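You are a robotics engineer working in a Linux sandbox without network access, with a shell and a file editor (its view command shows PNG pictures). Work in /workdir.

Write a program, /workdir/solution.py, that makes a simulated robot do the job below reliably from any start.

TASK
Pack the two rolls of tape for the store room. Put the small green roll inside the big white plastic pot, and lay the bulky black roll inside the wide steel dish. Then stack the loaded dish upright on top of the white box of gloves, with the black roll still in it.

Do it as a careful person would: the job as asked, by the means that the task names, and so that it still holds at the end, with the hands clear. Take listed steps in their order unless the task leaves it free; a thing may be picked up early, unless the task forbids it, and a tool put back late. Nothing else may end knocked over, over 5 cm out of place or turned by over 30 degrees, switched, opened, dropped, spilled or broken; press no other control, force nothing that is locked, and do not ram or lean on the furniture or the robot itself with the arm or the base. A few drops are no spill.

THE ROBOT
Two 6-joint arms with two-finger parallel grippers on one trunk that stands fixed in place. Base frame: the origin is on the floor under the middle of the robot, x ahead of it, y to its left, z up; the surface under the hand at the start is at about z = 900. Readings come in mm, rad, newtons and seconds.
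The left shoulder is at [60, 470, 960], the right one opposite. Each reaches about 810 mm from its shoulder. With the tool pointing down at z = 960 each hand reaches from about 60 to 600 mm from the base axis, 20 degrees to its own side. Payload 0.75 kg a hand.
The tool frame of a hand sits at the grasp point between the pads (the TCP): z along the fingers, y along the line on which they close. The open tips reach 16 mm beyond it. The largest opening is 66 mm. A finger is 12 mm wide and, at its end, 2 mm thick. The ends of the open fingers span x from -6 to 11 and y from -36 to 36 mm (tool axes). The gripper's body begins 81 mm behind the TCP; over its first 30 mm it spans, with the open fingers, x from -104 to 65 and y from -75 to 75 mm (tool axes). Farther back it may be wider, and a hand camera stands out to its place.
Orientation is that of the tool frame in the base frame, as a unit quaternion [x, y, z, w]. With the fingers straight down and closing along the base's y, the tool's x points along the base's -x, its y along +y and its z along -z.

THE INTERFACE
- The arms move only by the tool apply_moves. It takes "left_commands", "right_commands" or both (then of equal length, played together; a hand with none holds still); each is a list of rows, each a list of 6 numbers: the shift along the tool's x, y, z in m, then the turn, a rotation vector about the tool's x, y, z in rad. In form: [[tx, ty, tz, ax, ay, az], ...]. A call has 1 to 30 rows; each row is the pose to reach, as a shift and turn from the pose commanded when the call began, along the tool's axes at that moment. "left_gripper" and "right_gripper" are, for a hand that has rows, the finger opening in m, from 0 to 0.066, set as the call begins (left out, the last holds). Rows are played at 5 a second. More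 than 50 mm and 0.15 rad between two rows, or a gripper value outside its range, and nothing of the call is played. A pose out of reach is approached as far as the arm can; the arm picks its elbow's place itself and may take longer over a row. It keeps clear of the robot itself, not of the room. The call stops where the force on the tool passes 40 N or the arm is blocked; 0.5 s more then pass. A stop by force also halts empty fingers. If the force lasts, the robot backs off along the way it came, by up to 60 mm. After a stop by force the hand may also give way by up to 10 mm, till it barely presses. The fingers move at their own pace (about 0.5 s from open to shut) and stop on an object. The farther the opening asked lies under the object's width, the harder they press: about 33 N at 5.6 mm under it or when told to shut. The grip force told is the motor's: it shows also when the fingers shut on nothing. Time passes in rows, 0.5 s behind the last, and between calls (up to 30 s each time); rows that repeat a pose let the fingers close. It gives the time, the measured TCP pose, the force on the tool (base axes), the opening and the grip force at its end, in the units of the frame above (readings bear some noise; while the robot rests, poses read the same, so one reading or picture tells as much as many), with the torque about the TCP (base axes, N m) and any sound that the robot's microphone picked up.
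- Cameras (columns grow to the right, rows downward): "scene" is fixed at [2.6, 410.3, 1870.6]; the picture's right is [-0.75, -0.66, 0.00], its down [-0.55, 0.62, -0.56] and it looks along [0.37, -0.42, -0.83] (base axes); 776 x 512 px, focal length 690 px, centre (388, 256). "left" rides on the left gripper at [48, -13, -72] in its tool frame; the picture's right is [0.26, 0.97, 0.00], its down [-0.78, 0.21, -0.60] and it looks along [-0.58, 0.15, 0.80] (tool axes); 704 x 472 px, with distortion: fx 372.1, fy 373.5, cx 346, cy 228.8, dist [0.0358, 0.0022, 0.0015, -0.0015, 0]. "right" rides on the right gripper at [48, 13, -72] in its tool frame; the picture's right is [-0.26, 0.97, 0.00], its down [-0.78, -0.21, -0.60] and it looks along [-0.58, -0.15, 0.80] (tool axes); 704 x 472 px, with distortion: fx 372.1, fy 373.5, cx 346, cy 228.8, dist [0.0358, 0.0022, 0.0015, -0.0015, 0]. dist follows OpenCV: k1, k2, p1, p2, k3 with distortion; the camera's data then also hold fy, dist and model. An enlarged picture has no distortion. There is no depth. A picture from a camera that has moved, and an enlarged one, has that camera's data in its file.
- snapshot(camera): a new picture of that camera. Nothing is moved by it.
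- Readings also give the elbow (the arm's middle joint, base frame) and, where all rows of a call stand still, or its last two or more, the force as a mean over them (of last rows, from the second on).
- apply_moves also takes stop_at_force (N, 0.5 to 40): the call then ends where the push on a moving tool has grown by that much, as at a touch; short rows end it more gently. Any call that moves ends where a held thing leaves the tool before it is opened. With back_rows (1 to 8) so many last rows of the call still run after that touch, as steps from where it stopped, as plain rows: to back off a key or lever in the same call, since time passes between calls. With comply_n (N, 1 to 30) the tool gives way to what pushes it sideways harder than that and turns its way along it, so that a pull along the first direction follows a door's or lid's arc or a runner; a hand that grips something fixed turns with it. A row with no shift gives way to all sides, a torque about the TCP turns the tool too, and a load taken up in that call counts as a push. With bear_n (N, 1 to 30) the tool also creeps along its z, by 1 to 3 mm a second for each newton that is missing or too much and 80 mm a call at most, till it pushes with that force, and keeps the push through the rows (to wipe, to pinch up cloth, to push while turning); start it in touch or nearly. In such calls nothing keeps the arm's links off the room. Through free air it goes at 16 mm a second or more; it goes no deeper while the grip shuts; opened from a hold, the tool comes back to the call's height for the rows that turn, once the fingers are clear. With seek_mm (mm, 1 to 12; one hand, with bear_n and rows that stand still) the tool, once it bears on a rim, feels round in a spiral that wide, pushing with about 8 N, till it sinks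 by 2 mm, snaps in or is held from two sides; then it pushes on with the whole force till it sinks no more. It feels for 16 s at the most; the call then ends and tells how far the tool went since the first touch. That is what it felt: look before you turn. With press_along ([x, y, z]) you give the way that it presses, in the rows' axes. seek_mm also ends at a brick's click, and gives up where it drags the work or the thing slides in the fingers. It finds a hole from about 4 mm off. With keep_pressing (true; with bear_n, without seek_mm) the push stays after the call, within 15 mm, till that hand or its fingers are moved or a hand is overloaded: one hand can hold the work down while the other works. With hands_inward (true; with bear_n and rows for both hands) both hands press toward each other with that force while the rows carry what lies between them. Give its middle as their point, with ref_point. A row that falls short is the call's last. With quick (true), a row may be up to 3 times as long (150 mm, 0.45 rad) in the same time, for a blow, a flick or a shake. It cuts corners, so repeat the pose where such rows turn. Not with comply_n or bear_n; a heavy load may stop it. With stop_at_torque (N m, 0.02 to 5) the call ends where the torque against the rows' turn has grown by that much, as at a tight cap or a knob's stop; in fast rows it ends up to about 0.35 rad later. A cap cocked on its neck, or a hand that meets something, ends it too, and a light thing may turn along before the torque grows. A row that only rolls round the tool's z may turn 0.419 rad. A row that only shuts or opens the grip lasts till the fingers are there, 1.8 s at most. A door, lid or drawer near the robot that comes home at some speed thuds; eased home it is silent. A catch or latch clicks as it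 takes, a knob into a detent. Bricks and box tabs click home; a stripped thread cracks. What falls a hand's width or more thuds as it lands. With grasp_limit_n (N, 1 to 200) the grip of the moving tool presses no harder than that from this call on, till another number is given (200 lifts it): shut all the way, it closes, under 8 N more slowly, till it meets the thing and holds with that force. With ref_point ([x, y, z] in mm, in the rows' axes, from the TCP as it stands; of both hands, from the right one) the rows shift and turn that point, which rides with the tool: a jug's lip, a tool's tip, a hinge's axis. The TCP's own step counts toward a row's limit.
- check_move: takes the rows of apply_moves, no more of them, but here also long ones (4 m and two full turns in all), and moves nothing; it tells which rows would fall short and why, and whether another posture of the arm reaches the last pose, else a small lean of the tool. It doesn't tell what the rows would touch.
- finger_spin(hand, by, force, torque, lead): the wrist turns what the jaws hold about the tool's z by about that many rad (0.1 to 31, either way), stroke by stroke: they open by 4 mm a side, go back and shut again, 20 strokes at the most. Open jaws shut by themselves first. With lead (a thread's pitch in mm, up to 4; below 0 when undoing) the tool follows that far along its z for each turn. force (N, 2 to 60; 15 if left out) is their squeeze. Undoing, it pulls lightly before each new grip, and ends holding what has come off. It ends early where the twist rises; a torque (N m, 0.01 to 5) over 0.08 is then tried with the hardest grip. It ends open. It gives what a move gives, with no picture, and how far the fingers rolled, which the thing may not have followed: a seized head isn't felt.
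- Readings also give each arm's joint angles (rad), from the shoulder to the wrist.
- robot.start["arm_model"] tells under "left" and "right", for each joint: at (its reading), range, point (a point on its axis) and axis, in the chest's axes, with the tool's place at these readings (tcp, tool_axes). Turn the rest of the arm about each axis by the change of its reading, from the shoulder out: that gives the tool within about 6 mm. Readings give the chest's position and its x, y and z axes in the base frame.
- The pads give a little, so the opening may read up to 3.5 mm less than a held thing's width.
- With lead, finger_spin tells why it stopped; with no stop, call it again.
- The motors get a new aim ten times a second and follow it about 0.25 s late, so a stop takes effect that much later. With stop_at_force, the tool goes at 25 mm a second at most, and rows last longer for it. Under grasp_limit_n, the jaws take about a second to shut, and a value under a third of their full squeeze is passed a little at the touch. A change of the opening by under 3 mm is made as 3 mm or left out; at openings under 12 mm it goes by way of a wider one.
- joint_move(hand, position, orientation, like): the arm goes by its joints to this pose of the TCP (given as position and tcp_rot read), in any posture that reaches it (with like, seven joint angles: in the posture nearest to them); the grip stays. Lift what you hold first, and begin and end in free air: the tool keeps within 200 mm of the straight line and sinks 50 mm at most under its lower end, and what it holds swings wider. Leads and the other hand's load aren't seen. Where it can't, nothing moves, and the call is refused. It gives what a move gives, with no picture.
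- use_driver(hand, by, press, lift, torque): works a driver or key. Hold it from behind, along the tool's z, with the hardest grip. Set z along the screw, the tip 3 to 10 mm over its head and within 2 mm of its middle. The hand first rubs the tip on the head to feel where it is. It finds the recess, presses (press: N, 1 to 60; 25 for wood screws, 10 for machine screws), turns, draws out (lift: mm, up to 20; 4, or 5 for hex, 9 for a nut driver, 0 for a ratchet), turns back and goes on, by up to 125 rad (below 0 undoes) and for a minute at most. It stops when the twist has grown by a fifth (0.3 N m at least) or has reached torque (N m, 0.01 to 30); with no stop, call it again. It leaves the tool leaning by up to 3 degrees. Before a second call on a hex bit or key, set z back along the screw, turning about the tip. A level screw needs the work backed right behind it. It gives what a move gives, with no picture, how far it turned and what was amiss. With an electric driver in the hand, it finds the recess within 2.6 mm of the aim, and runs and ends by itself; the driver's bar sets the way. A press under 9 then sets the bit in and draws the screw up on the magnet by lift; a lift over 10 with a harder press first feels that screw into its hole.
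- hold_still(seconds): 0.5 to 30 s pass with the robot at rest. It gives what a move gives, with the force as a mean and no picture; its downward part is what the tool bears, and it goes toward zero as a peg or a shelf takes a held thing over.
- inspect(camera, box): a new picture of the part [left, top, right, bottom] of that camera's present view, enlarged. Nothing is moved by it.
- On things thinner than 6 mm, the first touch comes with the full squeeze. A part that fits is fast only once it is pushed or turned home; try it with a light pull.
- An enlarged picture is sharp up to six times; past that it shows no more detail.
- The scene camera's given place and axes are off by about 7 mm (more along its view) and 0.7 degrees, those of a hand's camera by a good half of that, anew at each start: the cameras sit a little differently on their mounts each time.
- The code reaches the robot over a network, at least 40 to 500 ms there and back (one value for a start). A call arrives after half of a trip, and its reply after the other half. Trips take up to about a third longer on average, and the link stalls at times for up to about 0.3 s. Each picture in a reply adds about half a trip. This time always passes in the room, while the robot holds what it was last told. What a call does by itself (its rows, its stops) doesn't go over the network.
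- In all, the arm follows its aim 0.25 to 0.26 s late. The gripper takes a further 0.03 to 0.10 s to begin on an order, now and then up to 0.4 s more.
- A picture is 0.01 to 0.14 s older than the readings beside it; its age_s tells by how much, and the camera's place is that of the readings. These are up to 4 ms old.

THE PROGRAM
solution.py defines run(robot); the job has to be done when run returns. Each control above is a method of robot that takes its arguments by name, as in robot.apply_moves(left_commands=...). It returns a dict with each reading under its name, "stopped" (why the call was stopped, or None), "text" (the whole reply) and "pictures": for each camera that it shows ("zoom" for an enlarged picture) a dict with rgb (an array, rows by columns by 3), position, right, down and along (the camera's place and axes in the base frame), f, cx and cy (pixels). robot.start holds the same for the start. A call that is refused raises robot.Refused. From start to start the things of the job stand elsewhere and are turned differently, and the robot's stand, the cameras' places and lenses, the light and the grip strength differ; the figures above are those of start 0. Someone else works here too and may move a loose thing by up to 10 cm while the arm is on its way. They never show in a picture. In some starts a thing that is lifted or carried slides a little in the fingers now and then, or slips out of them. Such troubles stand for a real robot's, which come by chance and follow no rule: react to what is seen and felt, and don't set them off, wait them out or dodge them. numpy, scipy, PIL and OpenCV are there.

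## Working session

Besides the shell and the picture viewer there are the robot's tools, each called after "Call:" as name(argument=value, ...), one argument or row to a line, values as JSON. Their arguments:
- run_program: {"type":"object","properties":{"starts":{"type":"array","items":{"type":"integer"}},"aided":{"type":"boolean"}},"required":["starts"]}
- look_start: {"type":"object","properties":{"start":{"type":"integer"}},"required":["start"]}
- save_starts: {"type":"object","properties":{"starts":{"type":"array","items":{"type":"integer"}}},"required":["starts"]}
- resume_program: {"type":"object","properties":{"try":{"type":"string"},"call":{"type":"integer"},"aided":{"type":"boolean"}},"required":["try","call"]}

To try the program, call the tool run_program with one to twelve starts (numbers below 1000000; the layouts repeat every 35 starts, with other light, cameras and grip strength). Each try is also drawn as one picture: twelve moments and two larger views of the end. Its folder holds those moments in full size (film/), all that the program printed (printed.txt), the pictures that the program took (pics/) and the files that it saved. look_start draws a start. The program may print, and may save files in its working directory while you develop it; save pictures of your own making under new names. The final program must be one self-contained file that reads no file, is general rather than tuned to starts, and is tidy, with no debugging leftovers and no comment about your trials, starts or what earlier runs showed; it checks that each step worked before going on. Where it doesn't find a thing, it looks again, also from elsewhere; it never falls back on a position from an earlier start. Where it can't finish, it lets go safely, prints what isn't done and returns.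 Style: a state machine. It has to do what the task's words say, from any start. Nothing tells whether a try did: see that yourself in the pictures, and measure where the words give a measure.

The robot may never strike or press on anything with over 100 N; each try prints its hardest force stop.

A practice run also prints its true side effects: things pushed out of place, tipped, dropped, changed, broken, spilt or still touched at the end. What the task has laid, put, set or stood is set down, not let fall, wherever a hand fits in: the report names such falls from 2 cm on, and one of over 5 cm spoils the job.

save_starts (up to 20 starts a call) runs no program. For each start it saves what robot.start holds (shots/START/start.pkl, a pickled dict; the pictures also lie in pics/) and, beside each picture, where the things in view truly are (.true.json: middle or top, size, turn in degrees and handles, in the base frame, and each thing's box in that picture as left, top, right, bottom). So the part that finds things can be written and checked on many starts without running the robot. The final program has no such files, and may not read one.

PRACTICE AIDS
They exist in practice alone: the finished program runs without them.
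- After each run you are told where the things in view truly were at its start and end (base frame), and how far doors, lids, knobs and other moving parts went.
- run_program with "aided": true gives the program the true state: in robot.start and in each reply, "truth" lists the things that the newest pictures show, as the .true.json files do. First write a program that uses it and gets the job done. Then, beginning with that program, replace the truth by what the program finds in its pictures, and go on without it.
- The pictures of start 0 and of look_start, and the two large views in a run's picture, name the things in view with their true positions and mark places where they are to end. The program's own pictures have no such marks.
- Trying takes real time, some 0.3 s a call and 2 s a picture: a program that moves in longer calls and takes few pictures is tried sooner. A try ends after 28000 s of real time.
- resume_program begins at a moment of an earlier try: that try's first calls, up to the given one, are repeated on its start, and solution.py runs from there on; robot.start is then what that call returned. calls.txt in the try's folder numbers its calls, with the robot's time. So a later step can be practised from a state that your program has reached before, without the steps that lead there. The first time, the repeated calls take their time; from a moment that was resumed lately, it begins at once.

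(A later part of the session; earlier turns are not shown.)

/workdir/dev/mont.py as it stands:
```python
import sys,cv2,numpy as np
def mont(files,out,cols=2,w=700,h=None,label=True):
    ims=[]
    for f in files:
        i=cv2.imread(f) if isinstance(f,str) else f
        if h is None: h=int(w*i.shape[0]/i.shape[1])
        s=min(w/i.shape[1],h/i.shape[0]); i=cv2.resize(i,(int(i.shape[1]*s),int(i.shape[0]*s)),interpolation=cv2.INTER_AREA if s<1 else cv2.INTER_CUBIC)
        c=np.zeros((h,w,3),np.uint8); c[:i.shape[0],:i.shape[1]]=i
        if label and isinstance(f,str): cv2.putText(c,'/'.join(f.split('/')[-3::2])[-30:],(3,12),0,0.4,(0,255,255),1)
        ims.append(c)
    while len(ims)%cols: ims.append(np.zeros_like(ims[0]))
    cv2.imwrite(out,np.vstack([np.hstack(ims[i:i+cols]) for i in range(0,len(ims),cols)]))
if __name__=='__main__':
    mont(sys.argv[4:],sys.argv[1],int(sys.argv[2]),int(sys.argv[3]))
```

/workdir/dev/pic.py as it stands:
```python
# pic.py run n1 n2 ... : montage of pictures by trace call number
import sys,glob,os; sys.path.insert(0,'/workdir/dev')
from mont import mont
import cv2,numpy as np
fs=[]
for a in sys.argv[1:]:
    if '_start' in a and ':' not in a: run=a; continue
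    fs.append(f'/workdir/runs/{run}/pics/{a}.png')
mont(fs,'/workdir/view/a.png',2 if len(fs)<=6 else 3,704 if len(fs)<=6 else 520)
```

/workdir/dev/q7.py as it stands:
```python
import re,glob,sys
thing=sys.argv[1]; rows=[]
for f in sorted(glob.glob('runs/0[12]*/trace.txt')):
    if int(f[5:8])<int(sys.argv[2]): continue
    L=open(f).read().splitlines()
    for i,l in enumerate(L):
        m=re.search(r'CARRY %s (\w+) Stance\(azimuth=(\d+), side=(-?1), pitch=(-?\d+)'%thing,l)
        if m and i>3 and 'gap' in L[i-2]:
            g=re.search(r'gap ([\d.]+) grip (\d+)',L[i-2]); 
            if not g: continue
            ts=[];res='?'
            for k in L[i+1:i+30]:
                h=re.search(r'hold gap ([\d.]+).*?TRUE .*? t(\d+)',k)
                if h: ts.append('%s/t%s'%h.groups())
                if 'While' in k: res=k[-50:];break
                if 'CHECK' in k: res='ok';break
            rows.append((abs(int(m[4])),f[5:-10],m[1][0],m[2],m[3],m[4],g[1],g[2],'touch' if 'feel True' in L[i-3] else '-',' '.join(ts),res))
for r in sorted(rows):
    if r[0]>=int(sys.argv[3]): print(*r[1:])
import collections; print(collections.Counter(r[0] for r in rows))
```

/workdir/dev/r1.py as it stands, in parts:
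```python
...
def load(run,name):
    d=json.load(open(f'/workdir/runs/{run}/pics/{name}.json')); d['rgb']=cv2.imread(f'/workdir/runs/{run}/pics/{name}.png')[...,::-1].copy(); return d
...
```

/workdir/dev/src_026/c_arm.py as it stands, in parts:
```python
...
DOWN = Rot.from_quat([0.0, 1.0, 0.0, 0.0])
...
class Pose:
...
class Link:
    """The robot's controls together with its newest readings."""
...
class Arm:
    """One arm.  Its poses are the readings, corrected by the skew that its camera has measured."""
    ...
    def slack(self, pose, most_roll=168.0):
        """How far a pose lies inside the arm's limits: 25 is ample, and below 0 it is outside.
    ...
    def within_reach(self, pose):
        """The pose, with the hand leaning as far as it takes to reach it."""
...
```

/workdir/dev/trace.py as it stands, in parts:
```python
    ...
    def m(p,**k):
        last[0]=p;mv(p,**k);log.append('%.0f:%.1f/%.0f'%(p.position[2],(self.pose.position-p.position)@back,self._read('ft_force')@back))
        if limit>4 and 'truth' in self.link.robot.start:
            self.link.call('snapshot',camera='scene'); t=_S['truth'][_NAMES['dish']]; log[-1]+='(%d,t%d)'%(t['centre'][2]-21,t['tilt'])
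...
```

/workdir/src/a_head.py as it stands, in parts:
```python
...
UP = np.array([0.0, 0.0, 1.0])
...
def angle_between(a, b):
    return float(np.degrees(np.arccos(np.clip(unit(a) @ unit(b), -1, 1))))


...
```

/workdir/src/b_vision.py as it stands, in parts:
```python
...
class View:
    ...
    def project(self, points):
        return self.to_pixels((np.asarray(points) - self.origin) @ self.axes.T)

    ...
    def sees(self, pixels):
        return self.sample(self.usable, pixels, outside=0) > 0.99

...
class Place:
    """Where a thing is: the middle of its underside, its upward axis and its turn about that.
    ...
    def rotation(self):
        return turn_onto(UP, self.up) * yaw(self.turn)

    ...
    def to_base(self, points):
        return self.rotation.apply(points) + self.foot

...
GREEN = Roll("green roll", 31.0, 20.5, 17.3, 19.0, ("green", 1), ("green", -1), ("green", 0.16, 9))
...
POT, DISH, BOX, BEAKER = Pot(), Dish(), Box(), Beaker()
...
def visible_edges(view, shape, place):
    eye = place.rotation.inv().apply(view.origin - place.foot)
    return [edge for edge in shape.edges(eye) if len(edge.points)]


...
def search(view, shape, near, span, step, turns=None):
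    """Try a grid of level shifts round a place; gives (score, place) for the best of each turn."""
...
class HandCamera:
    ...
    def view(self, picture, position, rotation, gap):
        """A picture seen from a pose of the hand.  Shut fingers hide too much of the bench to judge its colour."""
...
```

View /workdir/runs/028_start4230/pics/000_scene.png

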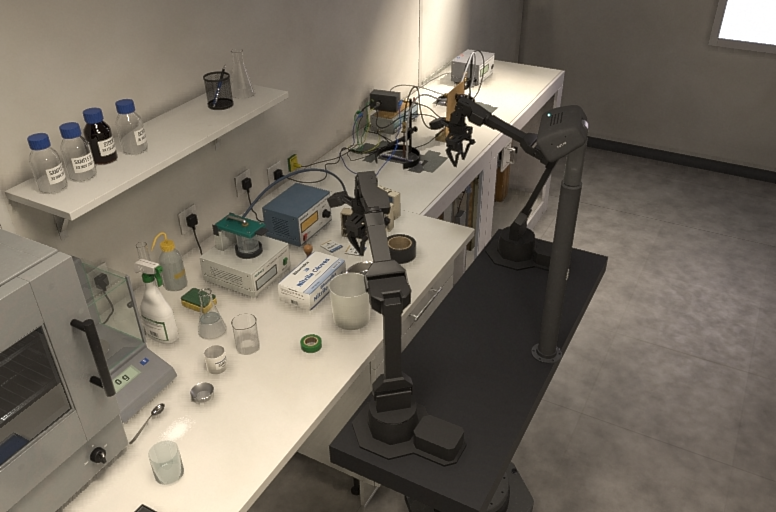

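```bash
cd /workdir && python dev/pic.py 028_start4230 002_scene 050_scene 012_left 015_left; cat runs/028_start4230/pics/002_scene.json; cut -c1-230 runs/028_start4230/trace.txt | grep -v "glass\|shift" | sed -n 150,300p
```

```text
{"position": [-563.5, 1596.6, 2247.7], "right": [-0.8744, -0.4852, 0.0], "down": [-0.2707, 0.4878, -0.8299], "along": [0.4027, -0.7257, -0.5579], "f": 703.4, "cx": 388.0, "cy": 256.0, "age_s": 0.034}[104] t356 PREVIEW black roll right 
   [106] hand dish [392.3  13.  895.7] tilt2.0 q0.87 o0.87 s0.97 near [382.2  17.8 900. ] 
   [108] zoom dish [ 575.8 -259.1  900. ] tilt0.0 q0.38 o0.38 s0.64
   [109] zoom dish [ 554.4 -223.3  900. ] tilt0.0 q0.45 o0.45 s0.74
   [110] search dish none
[110] t366 PICK black roll right 
   plan 19 Stance(azimuth=150, side=1, pitch=-36)
   [112] hand black roll [ 383.7 -181.1  899.2] tilt0.7 q0.95 o0.95 s1.00 near [ 386.8 -181.4  900. ] 
   [115] zoom pot [715.6 183.  900. ] tilt0.0 q0.27 o0.32 s1.00
   [115] search pot none
   [115] search green roll none
   plan 19 Stance(azimuth=150, side=1, pitch=-36)
   [118] hand black roll None near [ 385.4 -183.   899.1] 
While laying the black roll inside the dish: the black roll is no longer under the hand.
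[118] t378 RECOVER black roll right 
   gap 66.0 grip 0 [ 342.5 -159.2 1009. ]
[121] t384 SURVEY black roll right 
   scene black roll [ 374.8 -247.5  900. ] tilt0.0 q0.83 o0.83 s1.00 
   [126] zoom pot [332.4 120.7 900. ] tilt0.0 q0.45 o0.45 s0.40
   [128] zoom pot [724.6 162.6 900. ] tilt0.0 q0.19 o0.19 s1.00
   [128] search pot none
   [128] search green roll none
[128] t389 PREVIEW black roll right 
   [130] hand dish [392.2  20.5 899.7] tilt0.3 q0.84 o0.84 s0.96 near [390.3  19.6 898.9] 
[131] t398 PICK black roll right 
   plan 19 Stance(azimuth=285, side=-1, pitch=-36)
   [133] hand black roll [ 372.  -246.9  899.1] tilt0.5 q0.94 o0.94 s1.00 near [ 376.2 -245.6  900. ] 
   [136] zoom pot [725.7 163.3 900. ] tilt0.0 q0.21 o0.21 s1.00
   [136] search pot none
   [136] search green roll none
   plan 19 Stance(azimuth=285, side=-1, pitch=-36)
   [139] hand black roll [ 371.9 -248.1  899. ] tilt0.3 q1.00 o1.00 s0.42 near [ 372.6 -248.5  899.2] 
   [141] last black roll [ 372.  -248.   899.8] tilt0.1 q0.98 o0.98 s0.58 d [-0.2 -0.3  0.6]
   feel False 972:0.6/7 963:-0.9/8 944:1.2/7 937:-1.2/7 xy [ 1.  -0.1]
   gap 22.1 grip 32 [ 385.2 -293.1  934.6]
   hold gap 16.9 [ 382.9 -294.4  967. ]  
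[151] t427 CARRY black roll right Stance(azimuth=285, side=-1, pitch=-36)
   [153] zoom pot [288.  -80.7 900. ] tilt0.0 q0.25 o0.38 s0.51
   [155] zoom pot [725.7 163.4 900. ] tilt0.0 q0.19 o0.19 s1.00
   [155] search pot none
   [155] search green roll none
   glance [-90.9  52.5   0. ]
   hold gap 16.9 [ 331.2   33.  1022.9]  
[157] t435 AIM black roll right 
   [158] confirm dish [390.8  21.9 902.8] tilt0.2 q0.83 o0.90 s0.43 aim [391.7  21.6 900. ] 28 
   hold gap 16.9 [ 416.2  -14.9 1013. ]  
[163] t442 SET_DOWN black roll right Stance(azimuth=300, side=-1, pitch=-36)
   feel True 1001:4.4/0 991:4.3/2 982:11.1/2 976:10.4/6 970:10.0/11 970:6.9/17 xy [ 5.2 -2. ]
   hold gap 17.1 [423.1 -20.4 977.1]  
   [170] confirm black roll [403.2  22.4 913.8] tilt1.0 q0.49 o0.49 s0.51 aim [397.5  20.2 914. ] 16 
While laying the black roll inside the dish: the black roll has not come to rest at the height expected.
[171] t453 RECOVER black roll right 
[172] t456 PUT_BACK black roll right 
   hold gap 16.9 [ 320.5 -245.2  991.4]  
   feel True 967:2.9/4 963:1.3/14 959:5.3/18 xy [ 1.  -0.8]
   gap 28.1 grip 0 [ 325.2 -251.5  964.3]
[179] t473 SURVEY black roll right 
   scene black roll [ 374.4 -253.3  900. ] tilt0.0 q0.81 o0.81 s1.00 
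   [185] zoom pot [718.3 171.6 900. ] tilt0.0 q0.19 o0.19 s1.00
   [185] search pot none
   [185] search green roll none
[185] t479 PREVIEW black roll right 
   [187] hand dish [398.2  17.8 899.2] tilt0.8 q0.79 o0.81 s0.97 near [391.7  21.6 900. ] 
[188] t487 PICK black roll right 
   plan 19 Stance(azimuth=285, side=-1, pitch=-36)
   [190] hand black roll [ 370.5 -252.3  899.4] tilt0.9 q0.96 o0.96 s1.00 near [ 380.5 -254.3  900. ] 
   [193] zoom pot [ 706.5 -467.1  900. ] tilt0.0 q0.22 o0.22 s1.00
   [194] zoom pot [725.6 169.9 900. ] tilt0.0 q0.19 o0.19 s1.00
   [194] search pot none
   [194] search green roll none
   plan 19 Stance(azimuth=285, side=-1, pitch=-36)
   [197] hand black roll [ 370.8 -255.1  898.8] tilt0.5 q0.88 o0.88 s0.42 near [ 371.  -255.5  899.4] 
   [199] last black roll [ 371.1 -255.3  899.4] tilt0.3 q0.96 o0.96 s0.59 d [-0.7 -0.3  0.7]
   feel False 972:1.1/7 963:0.0/4 944:0.6/8 937:0.1/7 xy [-0.2  0.2]
   gap 21.9 grip 33 [ 386.3 -300.4  936.8]
   hold gap 20.8 [ 381.4 -302.5  957.3]  
[205] t513 CARRY black roll right Stance(azimuth=285, side=-1, pitch=-36)
   [207] zoom pot [283.3 -92.9 900. ] tilt0.0 q0.13 o0.35 s0.50
   [209] zoom pot [731.7 162.4 900. ] tilt0.0 q0.20 o0.20 s1.00
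   [209] search pot none
   [209] search green roll none
   glance [-90.9  52.5   0. ]
   hold gap 16.9 [ 336.1   32.3 1023. ]  
[212] t521 AIM black roll right 
   [213] confirm dish [400.9  20.2 902.8] tilt0.8 q0.68 o0.68 s0.46 aim [397.8  20.6 900.8] 28 
   hold gap 16.9 [ 422.8  -17.  1015.6]  
[218] t528 SET_DOWN black roll right Stance(azimuth=300, side=-1, pitch=-36)
   feel True 1002:3.2/1 992:6.4/4 983:9.0/7 983:8.6/0 977:13.5/12 977:3.4/16 xy [0.6 1.5]
   hold gap 17.2 [424.6 -17.8 980.4]  
   [225] confirm black roll [406.3  23.4 914.2] tilt2.9 q0.27 o0.27 s0.73 aim [399.3  23.  914.8] 16 
While laying the black roll inside the dish: the black roll has not come to rest at the height expected.
[226] t539 RECOVER black roll right 
[227] t541 PUT_BACK black roll right 
   hold gap 16.9 [ 325.3 -251.3  983.1]  
   feel True 967:2.4/-1 963:4.1/3 959:7.5/9 959:7.3/15 xy [ 1.9 -1.8]
   gap 28.1 grip 0 [ 325.1 -259.9  966. ]
[235] t559 SURVEY black roll right 
   scene black roll [ 380.6 -267.2  900. ] tilt0.0 q0.82 o0.82 s1.00 
   scene pot [354.3 201.1 900. ] tilt0.0 q1.00 o1.00 s0.30 
   [240] search green roll none
[240] t564 PREVIEW black roll right 
   [242] hand dish [404.1  22.2 901.4] tilt0.9 q0.85 o0.85 s0.98 near [397.8  20.6 900.8] 
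[243] t572 PICK black roll right 
   plan 19 Stance(azimuth=285, side=-1, pitch=-36)
   [245] hand black roll [ 370.3 -267.6  899.1] tilt0.4 q0.93 o0.93 s1.00 near [ 384.  -265.4  900. ] 
   [246] search green roll none
   plan 19 Stance(azimuth=285, side=-1, pitch=-36)
   [249] hand black roll [ 370.1 -268.7  898.6] tilt0.5 q0.99 o0.99 s0.40 near [ 371.2 -268.9  899.2] 
   [254] last black roll [ 369.9 -268.6  899. ] tilt0.4 q0.96 o0.96 s0.59 d [-0.2  0.   0.4]
   feel False 971:7.7/8 962:-1.2/8 943:0.5/6 936:-0.5/7 xy [ 0.7 -1.8]
   gap 22.5 grip 33 [ 384.9 -313.7  935.4]
   hold gap 18.1 [ 381.3 -314.1  962. ]  
[261] t598 CARRY black roll right Stance(azimuth=285, side=-1, pitch=-36)
   [262] search green roll none
   glance [-65.   37.5   0. ]
   STOP stopped in row 10 (right hand): the held thing left the tool; the commanded pose is now the measured one
While laying the black roll inside the dish: the right arm was stopped: stopped in row 10 (right hand): the held thing left the tool; the commanded pose is now the measured one.
[264] t602 RECOVER black roll right 
   gap 28.1 grip 0 [ 375.8 -218.7 1025.7]
[267] t608 SURVEY black roll right 
   scene black roll [ 398.9 -252.1  900. ] tilt0.0 q0.81 o0.81 s1.00 
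   [271] search green roll none
[271] t612 PREVIEW black roll right 
   [273] hand dish [402.3  20.9 899. ] tilt0.4 q0.81 o0.81 s0.97 near [401.2  22.5 900. ] 
[274] t619 PICK black roll right 
   plan 19 Stance(azimuth=285, side=-1, pitch=-36)
   [276] hand black roll [ 384.8 -254.6  899. ] tilt0.5 q0.92 o0.92 s1.00 near [ 399.3 -252.3  900. ] 
   [277] search green roll none
   plan 19 Stance(azimuth=285, side=-1, pitch=-36)
   [280] hand black roll [ 384.9 -255.7  899.2] tilt0.4 q1.00 o1.00 s0.42 near [ 386.1 -255.7  899.3] 
   [282] last black roll [ 385.2 -255.2  899.5] tilt0.2 q0.93 o0.93 s0.59 d [-0.2 -0.1  0.1]
   feel False 972:-0.3/7 963:-0.0/6 944:0.7/7 937:1.2/8 xy [0.6 0.4]
   gap 19.6 grip 33 [ 401.1 -300.3  937.9]
   STOP stopped in row 5 (right hand): the held thing left the tool; the commanded pose is now the measured one
While laying the black roll inside the dish: the right arm was stopped: stopped in row 5 (right hand): the held thing left the tool; the commanded pose is now the measured one.
[289] t645 RECOVER black roll right 
   gap 28.1 grip 0 [ 400.6 -300.7  977.4]
[292] t651 SURVEY black roll right 
   scene black roll [ 395.5 -255.2  900. ] tilt0.0 q0.80 o0.80 s1.00 
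   [296] search green roll none
[296] t655 PREVIEW black roll right 
   [298] hand dish [403.3  22.5 900.4] tilt0.6 q0.82 o0.82 s0.96 near [401.7  22.2 899.3] 
[299] t662 PICK black roll right 
   plan 19 Stance(azimuth=285, side=-1, pitch=-36)
   [301] hand black roll [ 380.8 -257.7  899. ] tilt0.6 q0.93 o0.93 s1.00 near [ 395. -255.  900.] 
   [302] search green roll none
   plan 19 Stance(azimuth=285, side=-1, pitch=-36)
   [305] hand black roll [ 381.9 -258.2  898.7] tilt0.3 q0.88 o0.88 s0.42 near [ 382.  -259.3  899.2] 
   [308] last black roll [ 381.3 -258.2  899.6] tilt0.1 q0.97 o0.97 s0.58 d [-0.8 -0.5  0.7]
   feel False 972:0.1/8 963:0.7/7 944:0.0/7 937:-0.4/7 xy [ 0.7 -0.9]
   gap 19.9 grip 33 [ 397.2 -304.3  936.3]
```

View /workdir/view/a.png

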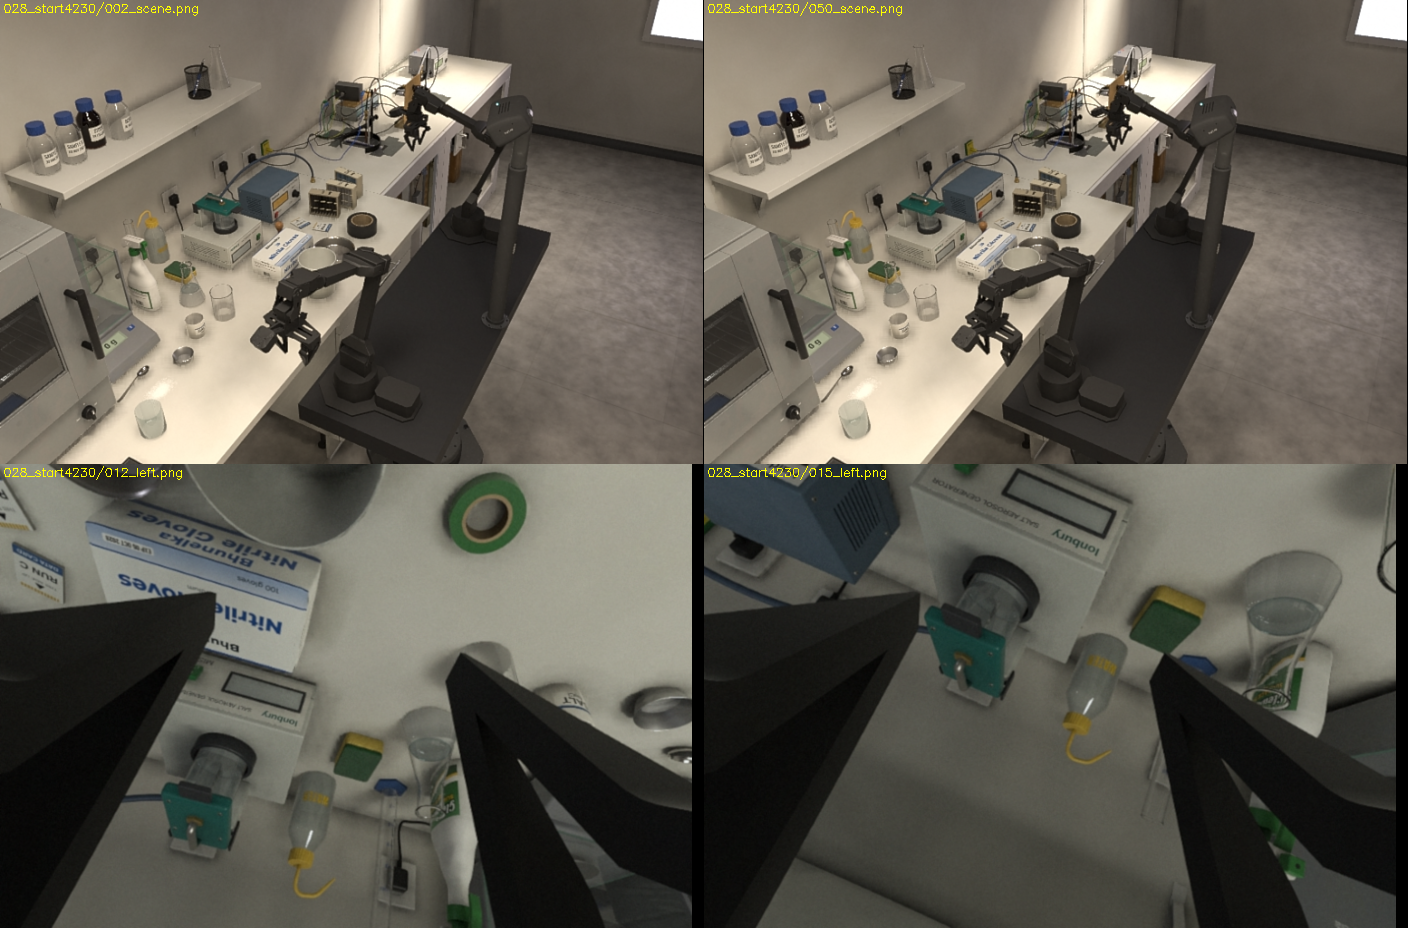

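```bash
cd /workdir && python - <<'EOF'
import glob,json,numpy as np,re
rows={}
for f in glob.glob('runs/*/pics/000_scene.json')+glob.glob('shots/*/pics/000_scene.json'):
    n=int(re.search(r'(?:start|shots/)(\d+)',f)[1]); j=json.load(open(f)); rows[n]=(j['position'],j['f'])
for n in sorted(rows,key=lambda n:(n%35,n)):
    p=np.array(rows[n][0]); d=p-[450,0,900]
    print('%d:%d[az%.0f el%.0f d%.0f f%.0f]'%(n%35,n,np.degrees(np.arctan2(d[1],-d[0])),np.degrees(np.arcsin(d[2]/np.linalg.norm(d))),np.linalg.norm(d),rows[n][1]),end=' ')
EOF
echo; cat dev/lib.py; python - <<'EOF'
import pickle,numpy as np
s=pickle.load(open('/workdir/shots/0/start.pkl','rb')); m=s['arm_model']['left']
print(m['range'],np.round(m['point']).tolist(),m['tcp'])
EOF
```

```text
0:0[az43 el58 d1145 f690] 0:3010[az36 el52 d1490 f703] 1:1[az-4 el68 d1173 f588] 1:1506[az33 el39 d1122 f683] 2:2[az5 el69 d1528 f703] 2:4202[az-6 el68 d1179 f594] 3:3[az-12 el67 d1531 f703] 3:4203[az12 el67 d1181 f609] 4:4[az9 el70 d1168 f593] 4:4204[az-46 el59 d1144 f600] 5:5[az-42 el48 d1125 f574] 5:1405[az-40 el47 d1125 f583] 5:3015[az-22 el67 d1514 f703] 6:6[az-19 el67 d1169 f622] 6:41[az-0 el71 d1171 f585] 6:4206[az-9 el71 d1170 f597] 7:7[az-3 el69 d1168 f586] 7:4207[az50 el53 d1131 f623] 8:8[az44 el58 d1482 f703] 8:4208[az-58 el43 d1837 f703] 9:9[az-42 el51 d1125 f578] 9:1304[az-51 el44 d1454 f703] 10:10[az-13 el67 d1538 f703] 10:3020[az170 el81 d1138 f588] 11:11[az-14 el78 d1165 f507] 11:46[az152 el82 d1113 f609] 11:4211[az92 el79 d1100 f559] 12:12[az6 el71 d1517 f703] 12:2112[az17 el70 d1166 f610] 13:13[az-3 el69 d1178 f590] 13:48[az14 el67 d1528 f703] 13:1203[az20 el67 d1175 f674] 14:14[az22 el67 d1176 f656] 14:49[az-18 el67 d1190 f662] 14:4214[az40 el42 d1135 f703] 15:15[az46 el50 d1137 f667] 15:50[az-45 el51 d1493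 f703] 15:3025[az48 el55 d1497 f703] 16:16[az-48 el49 d1121 f545] 16:51[az5 el68 d1165 f584] 16:2011[az5 el68 d1165 f584] 17:17[az-28 el69 d1155 f492] 17:52[az-17 el68 d1163 f644] 17:1102[az45 el53 d1131 f703] 18:18[az-52 el49 d1119 f530] 18:53[az-51 el40 d1095 f630] 19:19[az49 el55 d1494 f703] 19:54[az-28 el67 d1168 f631] 19:3029[az-41 el51 d1497 f703] 20:20[az-36 el84 d1151 f556] 20:55[az-22 el70 d1179 f544] 20:1910[az-59 el72 d1152 f554] 21:21[az-48 el53 d1129 f497] 21:56[az6 el72 d1165 f703] 21:1001[az43 el53 d1136 f703] 22:22[az50 el59 d1488 f703] 22:57[az44 el54 d1128 f703] 22:3032[az-56 el42 d1441 f703] 23:23[az14 el67 d1192 f635] 23:58[az48 el40 d1106 f703] 23:3033[az54 el46 d1115 f581] 24:24[az13 el71 d1169 f703] 24:59[az-48 el44 d1112 f569] 24:1809[az-23 el70 d1166 f536] 25:25[az31 el56 d1486 f703] 25:60[az1 el71 d1150 f696] 25:3035[az42 el54 d1127 f684] 26:26[az-19 el67 d1240 f703] 26:61[az-29 el56 d1233 f694] 26:4226[az-17 el70 d1240 f703] 27:27[az49 el67 d1204 f587] 27:62[az88 el82 d1155 f609] 27:4227[az31 el82 d1174 f581] 28:28[az-8 el70 d1166 f588] 28:63[az-54 el39 d1084 f602] 28:1708[az1 el72 d1167 f583] 29:29[az16 el68 d1167 f703] 29:64[az8 el69 d1168 f590] 29:4229[az-5 el69 d1168 f583] 30:30[az50 el49 d1467 f703] 30:65[az-8 el68 d1183 f665] 30:4230[az58 el35 d2322 f703] 31:31[az-60 el42 d1492 f703] 31:66[az-14 el69 d1173 f609] 32:32[az17 el69 d1501 f703] 32:1607[az1 el74 d1158 f703] 33:33[az47 el59 d1135 f703] 33:68[az23 el71 d1159 f703] 34:34[az-57 el41 d1103 f588] 
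import pickle,json,sys,glob,time
sys.path.insert(0,'/workdir/dev')
exec(''.join(open(f).read() for f in sorted(glob.glob('/workdir/src/[ab]_*.py'))))
from mont import mont
np.set_printoptions(suppress=True,precision=1,linewidth=200)
NAMES=dict(green='insulating tape',pot='waste water pot',black='duct tape',dish='steel parts dish',box='box of nitrile gloves')
SH=dict(green=GREEN,pot=POT,black=BLACK,dish=DISH,box=BOX)
def truth(things):
    T={t['name']:t for t in things}
    return {k:Place(np.array([*T[v]['centre'][:2],T[v]['foot_top_z'][0]]),UP,T[v]['yaw'] if k=='box' else 0) for k,v in NAMES.items() if v in T}
def draw(view,items,im=None):
    if im is None:
        im=np.ascontiguousarray((255*(view.rgb[...,::-1]/255)**0.8).astype(np.uint8)); im[view.usable<.5,0]+=40
    for sh,pl,col in items:
        if pl is None: continue
        for e in visible_edges(view,sh,pl):
            for u in view.project(pl.rotation.apply(e.points)+pl.foot):
                if abs(u).max()<3000: cv2.circle(im,(int(u[0]*16+8)-8,int(u[1]*16+8)-8),12,col,-1,cv2.LINE_AA,4)
        u=view.project(pl.at(sh.height))
        if abs(u).max()<3000: cv2.putText(im,'%.2f'%pl.quality,(int(u[0])-15,int(u[1])),0,0.5,(0,255,255),1)
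    return im
[[-3.05433, 3.05433], [-1.81514, 1.22173], [0.0, 0.0], [0.03491, 3.10669], [-3.05433, 3.05433], [-1.8326, 2.19911], [-3.05433, 3.05433]] [[60.0, 470.0, -48.0], [60.0, 470.0, 0.0], [60.0, 470.0, 0.0], [17.0, 470.0, 303.0], [207.0, 470.0, 366.0], [302.0, 469.0, 398.0], [301.0, 469.0, 293.0]] [300.3, 469.5, 198.1]
```

```bash
cd /workdir && cat > dev/l1.py <<'EOF'
import glob,pickle,sys,numpy as np
exec(''.join(open(f).read() for f in sorted(glob.glob('/workdir/src/[a-f]_*.py'))))
np.set_printoptions(suppress=True,precision=2,linewidth=200)
class R: pass
r=R(); r.start=pickle.load(open('/workdir/shots/0/start.pkl','rb'))
link=Link(r); arms=[Arm(link,n) for n in ('left','right')]
print('U,F,hand',arms[0].upper,arms[0].fore,arms[0].hand)
def cover(poses,label):
    views=[a.camera.view(r.start['pictures'][a.name],p.position,p.rotation,66) for a,p in poses]
    print(label,[int(a.slack(p)) for a,p in poses][:len(poses)//2],[int(angle_between(p.rotation.apply(UP),-UP)) for a,p in poses][:len(poses)//2])
    for sh in (POT,BOX,DISH,GREEN):
        M=[]
        for x in range(260,681,60):
            row=[]
            for y in range(-480,481,80):
                pl=Place(np.array([x,y,900.]),UP,90.); best=0
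                for v in views:
                    pts=pl.to_base(np.vstack([e.points for e in visible_edges(v,sh,pl)]))
                    if angle_between(pl.foot-v.origin,-UP)<50: best=max(best,v.sees(v.project(pts)).mean())
                row.append(best)
            M.append(row)
        M=np.array(M); print(' ',sh.name,'min by x',M.min(1),'share>.6',(M>.6).mean().round(2))
def mk(L,z): return [(a,a.within_reach(Pose(np.array([x,y*a.side,z],float),DOWN))) for a in arms for x,y in L]
cover(mk([(x,y) for y in (260,60,430) for x in (340,480)],1200),'old')
cover(mk([(x,y) for y in (330,150) for x in (220,330,440)],1200),'a')
cover(mk([(x,y) for y in (380,200) for x in (220,330,440,540)],1200),'b')
cover(mk([(x,y) for y in (400,200) for x in (210,350,490)],1230),'c')
cover(mk([(x,y) for y in (420,280,140) for x in (210,350,490)],1200),'d')
EOF
python dev/l1.py
```

```text
U,F,hand 305.83794728581347 300.0377476251947 199.70425633921778
old [21, 21, 22, 21, 27, 21] [11, 36, 41, 59, 2, 26]
  pot min by x [0.   0.16 0.42 0.77 0.73 1.   0.7  0.71] share>.6 0.69
  box of gloves min by x [0.01 0.08 0.44 0.72 0.75 0.76 0.65 0.73] share>.6 0.72
  dish min by x [0.   0.   0.39 0.69 0.8  0.9  0.71 0.7 ] share>.6 0.68
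  green roll min by x [0.   0.   0.04 0.91 1.   1.   1.   0.88] share>.6 0.7
a [24, 23, 22, 20, 22, 22] [2, 2, 24, 11, 26, 41]
  pot min by x [0.45 0.77 0.6  0.65 0.88 0.7  0.76 0.83] share>.6 0.98
  box of gloves min by x [0.58 0.72 0.69 0.67 0.85 0.82 0.76 0.81] share>.6 0.99
  dish min by x [0.54 0.7  0.72 0.63 0.96 0.97 0.93 0.9 ] share>.6 0.99
  green roll min by x [0.52 0.98 0.65 0.79 1.   1.   1.   1.  ] share>.6 0.99
b [20, 27, 22, 20, 21, 21, 22, 20] [2, 2, 21, 39, 2, 17, 36, 50]
  pot min by x [0.39 0.36 0.38 0.48 0.55 0.37 0.65 0.81] share>.6 0.9
  box of gloves min by x [0.5  0.26 0.4  0.63 0.75 0.61 0.59 0.85] share>.6 0.96
  dish min by x [0.52 0.45 0.38 0.62 0.76 0.64 0.54 0.82] share>.6 0.94
  green roll min by x [0.46 0.88 0.32 0.79 1.   0.32 0.35 1.  ] share>.6 0.96
c [23, 20, 20, 20, 22, 23] [11, 8, 36, 11, 29, 50]
  pot min by x [0.49 0.61 0.46 0.35 0.63 0.83 0.69 0.64] share>.6 0.93
  box of gloves min by x [0.56 0.69 0.68 0.52 0.6  0.88 0.62 0.7 ] share>.6 0.97
  dish min by x [0.48 0.65 0.65 0.48 0.56 0.87 0.68 0.78] share>.6 0.95
  green roll min by x [0.35 1.   0.64 0.   0.48 1.   1.   1.  ] share>.6 0.97
d [22, 25, 22, 27, 22, 21, 22, 21, 22] [5, 2, 29, 2, 11, 35, 14, 29, 50]
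  pot min by x [0.5  0.8  0.58 0.59 0.87 0.86 0.84 0.56] share>.6 0.96
  box of gloves min by x [0.62 0.79 0.74 0.6  0.82 0.96 0.77 0.48] share>.6 0.99
  dish min by x [0.59 0.88 0.78 0.61 0.81 1.   0.79 0.42] share>.6 0.98
  green roll min by x [0.7  1.   0.94 0.96 1.   1.   1.   0.  ] share>.6 0.99
```

```bash
cd /workdir && python dev/q7.py "black roll" 16 12 | cut -c1-150; python dev/pic.py 028_start4230 $(ls runs/028_start4230/pics/*_right.png | xargs -n1 basename | sed 's/.png//' | awk -F_ '$1>185 && $1<235' | head -6); ls runs/028_start4230/pics/*_right.png | xargs -n1 basename | tr '\n' ' '
```

```text
016_start12 r 150 -1 12 19.3 22 - 18.3/t20 18.3/t19 17.2/t0  roll has not come to rest at the height expected.
016_start12 r 45 -1 12 20.8 22 - 19.7/t6 19.7/t6 19.7/t5 ok
017_start51 r 0 1 12 20.4 28 - 20.4/t3 ide the dish: the dish is not seen under the hand.
017_start51 r 0 1 12 20.7 28 - 20.4/t4 20.4/t2 20.4/t1 ok
017_start59 r 0 1 12 19.9 33 - 19.5/t3 19.5/t0 19.5/t1 ok
017_start63 r 0 1 12 20.4 29 - 19.6/t6 19.6/t5 19.6/t5 ok
017_start63 r 90 1 -12 19.2 29 -  ck roll inside the dish: the dish is out of reach.
018_start51 r 165 -1 12 18.0 28 - 18.0/t2 18.0/t1 18.0/t1 ok
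019_start49 r 180 -1 12 19.1 32 - 19.1/t3 19.1/t2 18.7/t1 ok
020_start1506 r 180 -1 12 17.8 22 - 17.8/t2 17.8/t1 17.8/t1 ok
020_start1708 r 165 -1 12 19.1 33 - 19.1/t2 18.8/t1 18.8/t1 ok
020_start1809 r 180 -1 12 19.9 23 - 19.7/t1 19.7/t2 19.7/t0 ok
020_start2011 r 165 -1 12 18.2 22 - 18.2/t2 17.9/t0 18.2/t1 ok
020_start2112 r 240 1 12 18.7 33 - 18.6/t3 18.6/t2 18.6/t2 ok
022_start1506 r 180 -1 12 18.1 22 - 18.1/t3 18.1/t1 18.1/t2 ok
025_start3010 r 180 -1 12 20.2 33 - 19.9/t3 19.9/t2 19.9/t2 ok
027_start12 r 180 1 -12 17.6 22 - 17.4/t4 17.2/t1 17.2/t1 ok
027_start12 r 180 1 -12 18.5 22 -  ing the black roll inside the dish: injected drop.
027_start12 r 255 -1 -12 19.3 22 - 18.9/t9 18.5/t6 18.7/t14  roll has not come to rest at the height expected.
018_start57 r 135 -1 24 22.6 33 - 20.4/t10 20.4/t10 20.4/t9 ok
018_start64 r 300 1 24 22.2 33 - 20.2/t7 20.2/t6 20.0/t5 ok
019_start66 r 270 1 24 20.4 33 - 20.1/t4 20.1/t2 20.1/t2 ok
025_start3032 r 135 -1 24 22.7 33 - 20.5/t11 20.5/t10 20.5/t10 ok
026_start3032 r 135 1 -24 20.2 33 - 19.8/t2 19.8/t2 19.8/t2 ok
026_start57 r 255 -1 -24 20.4 32 - 20.0/t4 20.0/t2 20.0/t3 ok
027_start0 r 165 1 -24 18.6 33 -  ing the black roll inside the dish: injected drop.
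027_start0 r 270 -1 -24 20.1 33 - 20.1/t2 20.1/t2 20.1/t2 ok
028_start4229 r 165 1 -24 18.6 23 -  ok
016_start34 r 0 -1 -36 20.7 34 - 20.7/t2 20.7/t2 20.4/t2 ok
016_start8 r 135 1 36 23.2 33 touch 23.0/t2 23.0/t1 23.0/t2 ok
018_start60 r 150 -1 36 23.8 33 touch 19.6/t9 19.6/t8 19.0/t11 ok
018_start68 r 285 -1 -36 22.2 33 - 21.8/t2 21.8/t1 21.8/t2 ok
019_start65 r 150 1 -36 20.6 33 - 19.9/t3 19.9/t2 19.9/t2 ok
025_start3035 r 150 -1 36 23.8 29 touch 22.8/t6 22.6/t5 22.6/t4 ok
025_start3035 r 270 1 36 24.1 29 touch 19.2/t13 19.2/t12 19.2/t12  roll has not come to rest at the height expected.
025_start3035 r 270 1 36 24.3 28 touch 21.0/t18 21.0/t17 20.2/t19  roll has not come to rest at the height expected.
025_start3035 r 270 1 36 24.6 29 touch 19.9/t15 19.9/t14 19.8/t13  roll has not come to rest at the height expected.
026_start3035 r 270 -1 -36 21.9 29 - 21.6/t2 21.6/t1 21.6/t1 ok
026_start60 r 270 -1 -36 24.6 33 - 18.8/t11 18.8/t10 18.5/t11 ok
027_start25 r 270 -1 -36 21.6 34 -  ing the black roll inside the dish: injected drop.
027_start25 r 270 -1 -36 22.3 34 - 19.3/t9 19.3/t7 18.6/t8 ok
028_start4230 r 285 -1 -36 19.9 33 -  ok
028_start4230 r 285 -1 -36 21.9 33 -   roll has not come to rest at the height expected.
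028_start4230 r 285 -1 -36 22.1 32 -   roll has not come to rest at the height expected.
028_start4230 r 285 -1 -36 22.5 33 -   tool; the commanded pose is now the measured one.
026_start8 r 270 -1 -46 22.0 33 - 20.9/t3 20.9/t3 20.7/t3 ok
028_start4208 r 270 -1 -46 21.1 33 -  ide the dish: the dish is not seen under the hand.
028_start4208 r 270 -1 -46 22.9 33 -  ok
Counter({0: 41, 12: 19, 36: 17, 24: 9, 46: 3})
000_right.png 031_right.png 034_right.png 037_right.png 040_right.png 043_right.png 046_right.png 074_right.png 076_right.png 079_right.png 082_right.png 084_right.png 087_right.png 112_right.png 115_right.png 117_right.png 120_right.png 122_right.png 124_right.png 134_right.png 140_right.png 146_right.png 158_right.png 161_right.png 167_right.png 169_right.png 185_right.png 187_right.png 200_right.png 218_right.png 221_right.png 228_right.png 230_right.png 241_right.png 244_right.png 256_right.png 274_right.png 277_right.png 281_right.png 286_right.png 295_right.png 305_right.png 308_right.png 312_right.png 314_right.png 330_right.png 333_right.png 337_right.png 340_right.png 348_right.png 351_right.png 375_right.png 
```

```bash
cd /workdir && python dev/pic.py 028_start4230 169_right 185_right 187_right 200_right 244_right 256_right; grep -A40 "t645 RECOVER" runs/028_start4230/trace.txt | tail -22 | cut -c1-200
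```

```text
[314] t689 CARRY black roll right Stance(azimuth=285, side=-1, pitch=-36)
   [315] search green roll none
   glance [-65.   37.5   0. ]
   hold gap 19.5 [ 365.   18. 1023.]  
[318] t696 AIM black roll right 
   [319] confirm dish [402.7  21.  901. ] tilt0.1 q0.79 o0.85 s0.30 aim [401.2  22.5 899.3] 28 
   hold gap 19.3 [ 424.5  -16.1 1016.7]  
[324] t703 SET_DOWN black roll right Stance(azimuth=300, side=-1, pitch=-36)
   feel True 1001:4.1/4 991:2.0/3 982:8.3/4 976:-0.7/4 970:0.9/4 965:-0.7/3 961:-1.5/4 958:-2.2/-1 955:0.6/1 952:0.4/3 949:3.8/6 946:6.5/10 946:5.9/15 xy [1.8 1.4]
   hold gap 18.9 [429.3 -16.1 951.5]  
   gap 27.9 grip 0 [429.6 -15.9 952.5]
[339] t724 CHECK black roll right 
   [342] hand black roll [404.1  21.6 914.4] tilt1.0 q1.00 o1.00 s1.00 near [401.2  22.5 913.3] 
   [342] confirm dish [404.   22.7 900.2] tilt0.9 q0.94 o0.94 s0.43 aim [404.3  21.8 900.4] 8 
[342] t728 SURVEY black roll right 
   [345] zoom black roll [358.2  45.3 900. ] tilt0.0 q0.21 o0.32 s0.20
   scene black roll [414.   21.5 912. ] tilt0.0 q0.91 o0.91 s0.84 
   [347] zoom dish [ 572.3 -217.4  900. ] tilt0.0 q0.48 o0.48 s1.00
   [348] zoom dish [ 594.8 -393.1  900. ] tilt0.0 q0.44 o0.44 s1.00
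   [349] zoom dish [ 607.4 -253.9  900. ] tilt0.0 q0.33 o0.34 s1.00
   [349] search dish none
   [350] search green roll none
```

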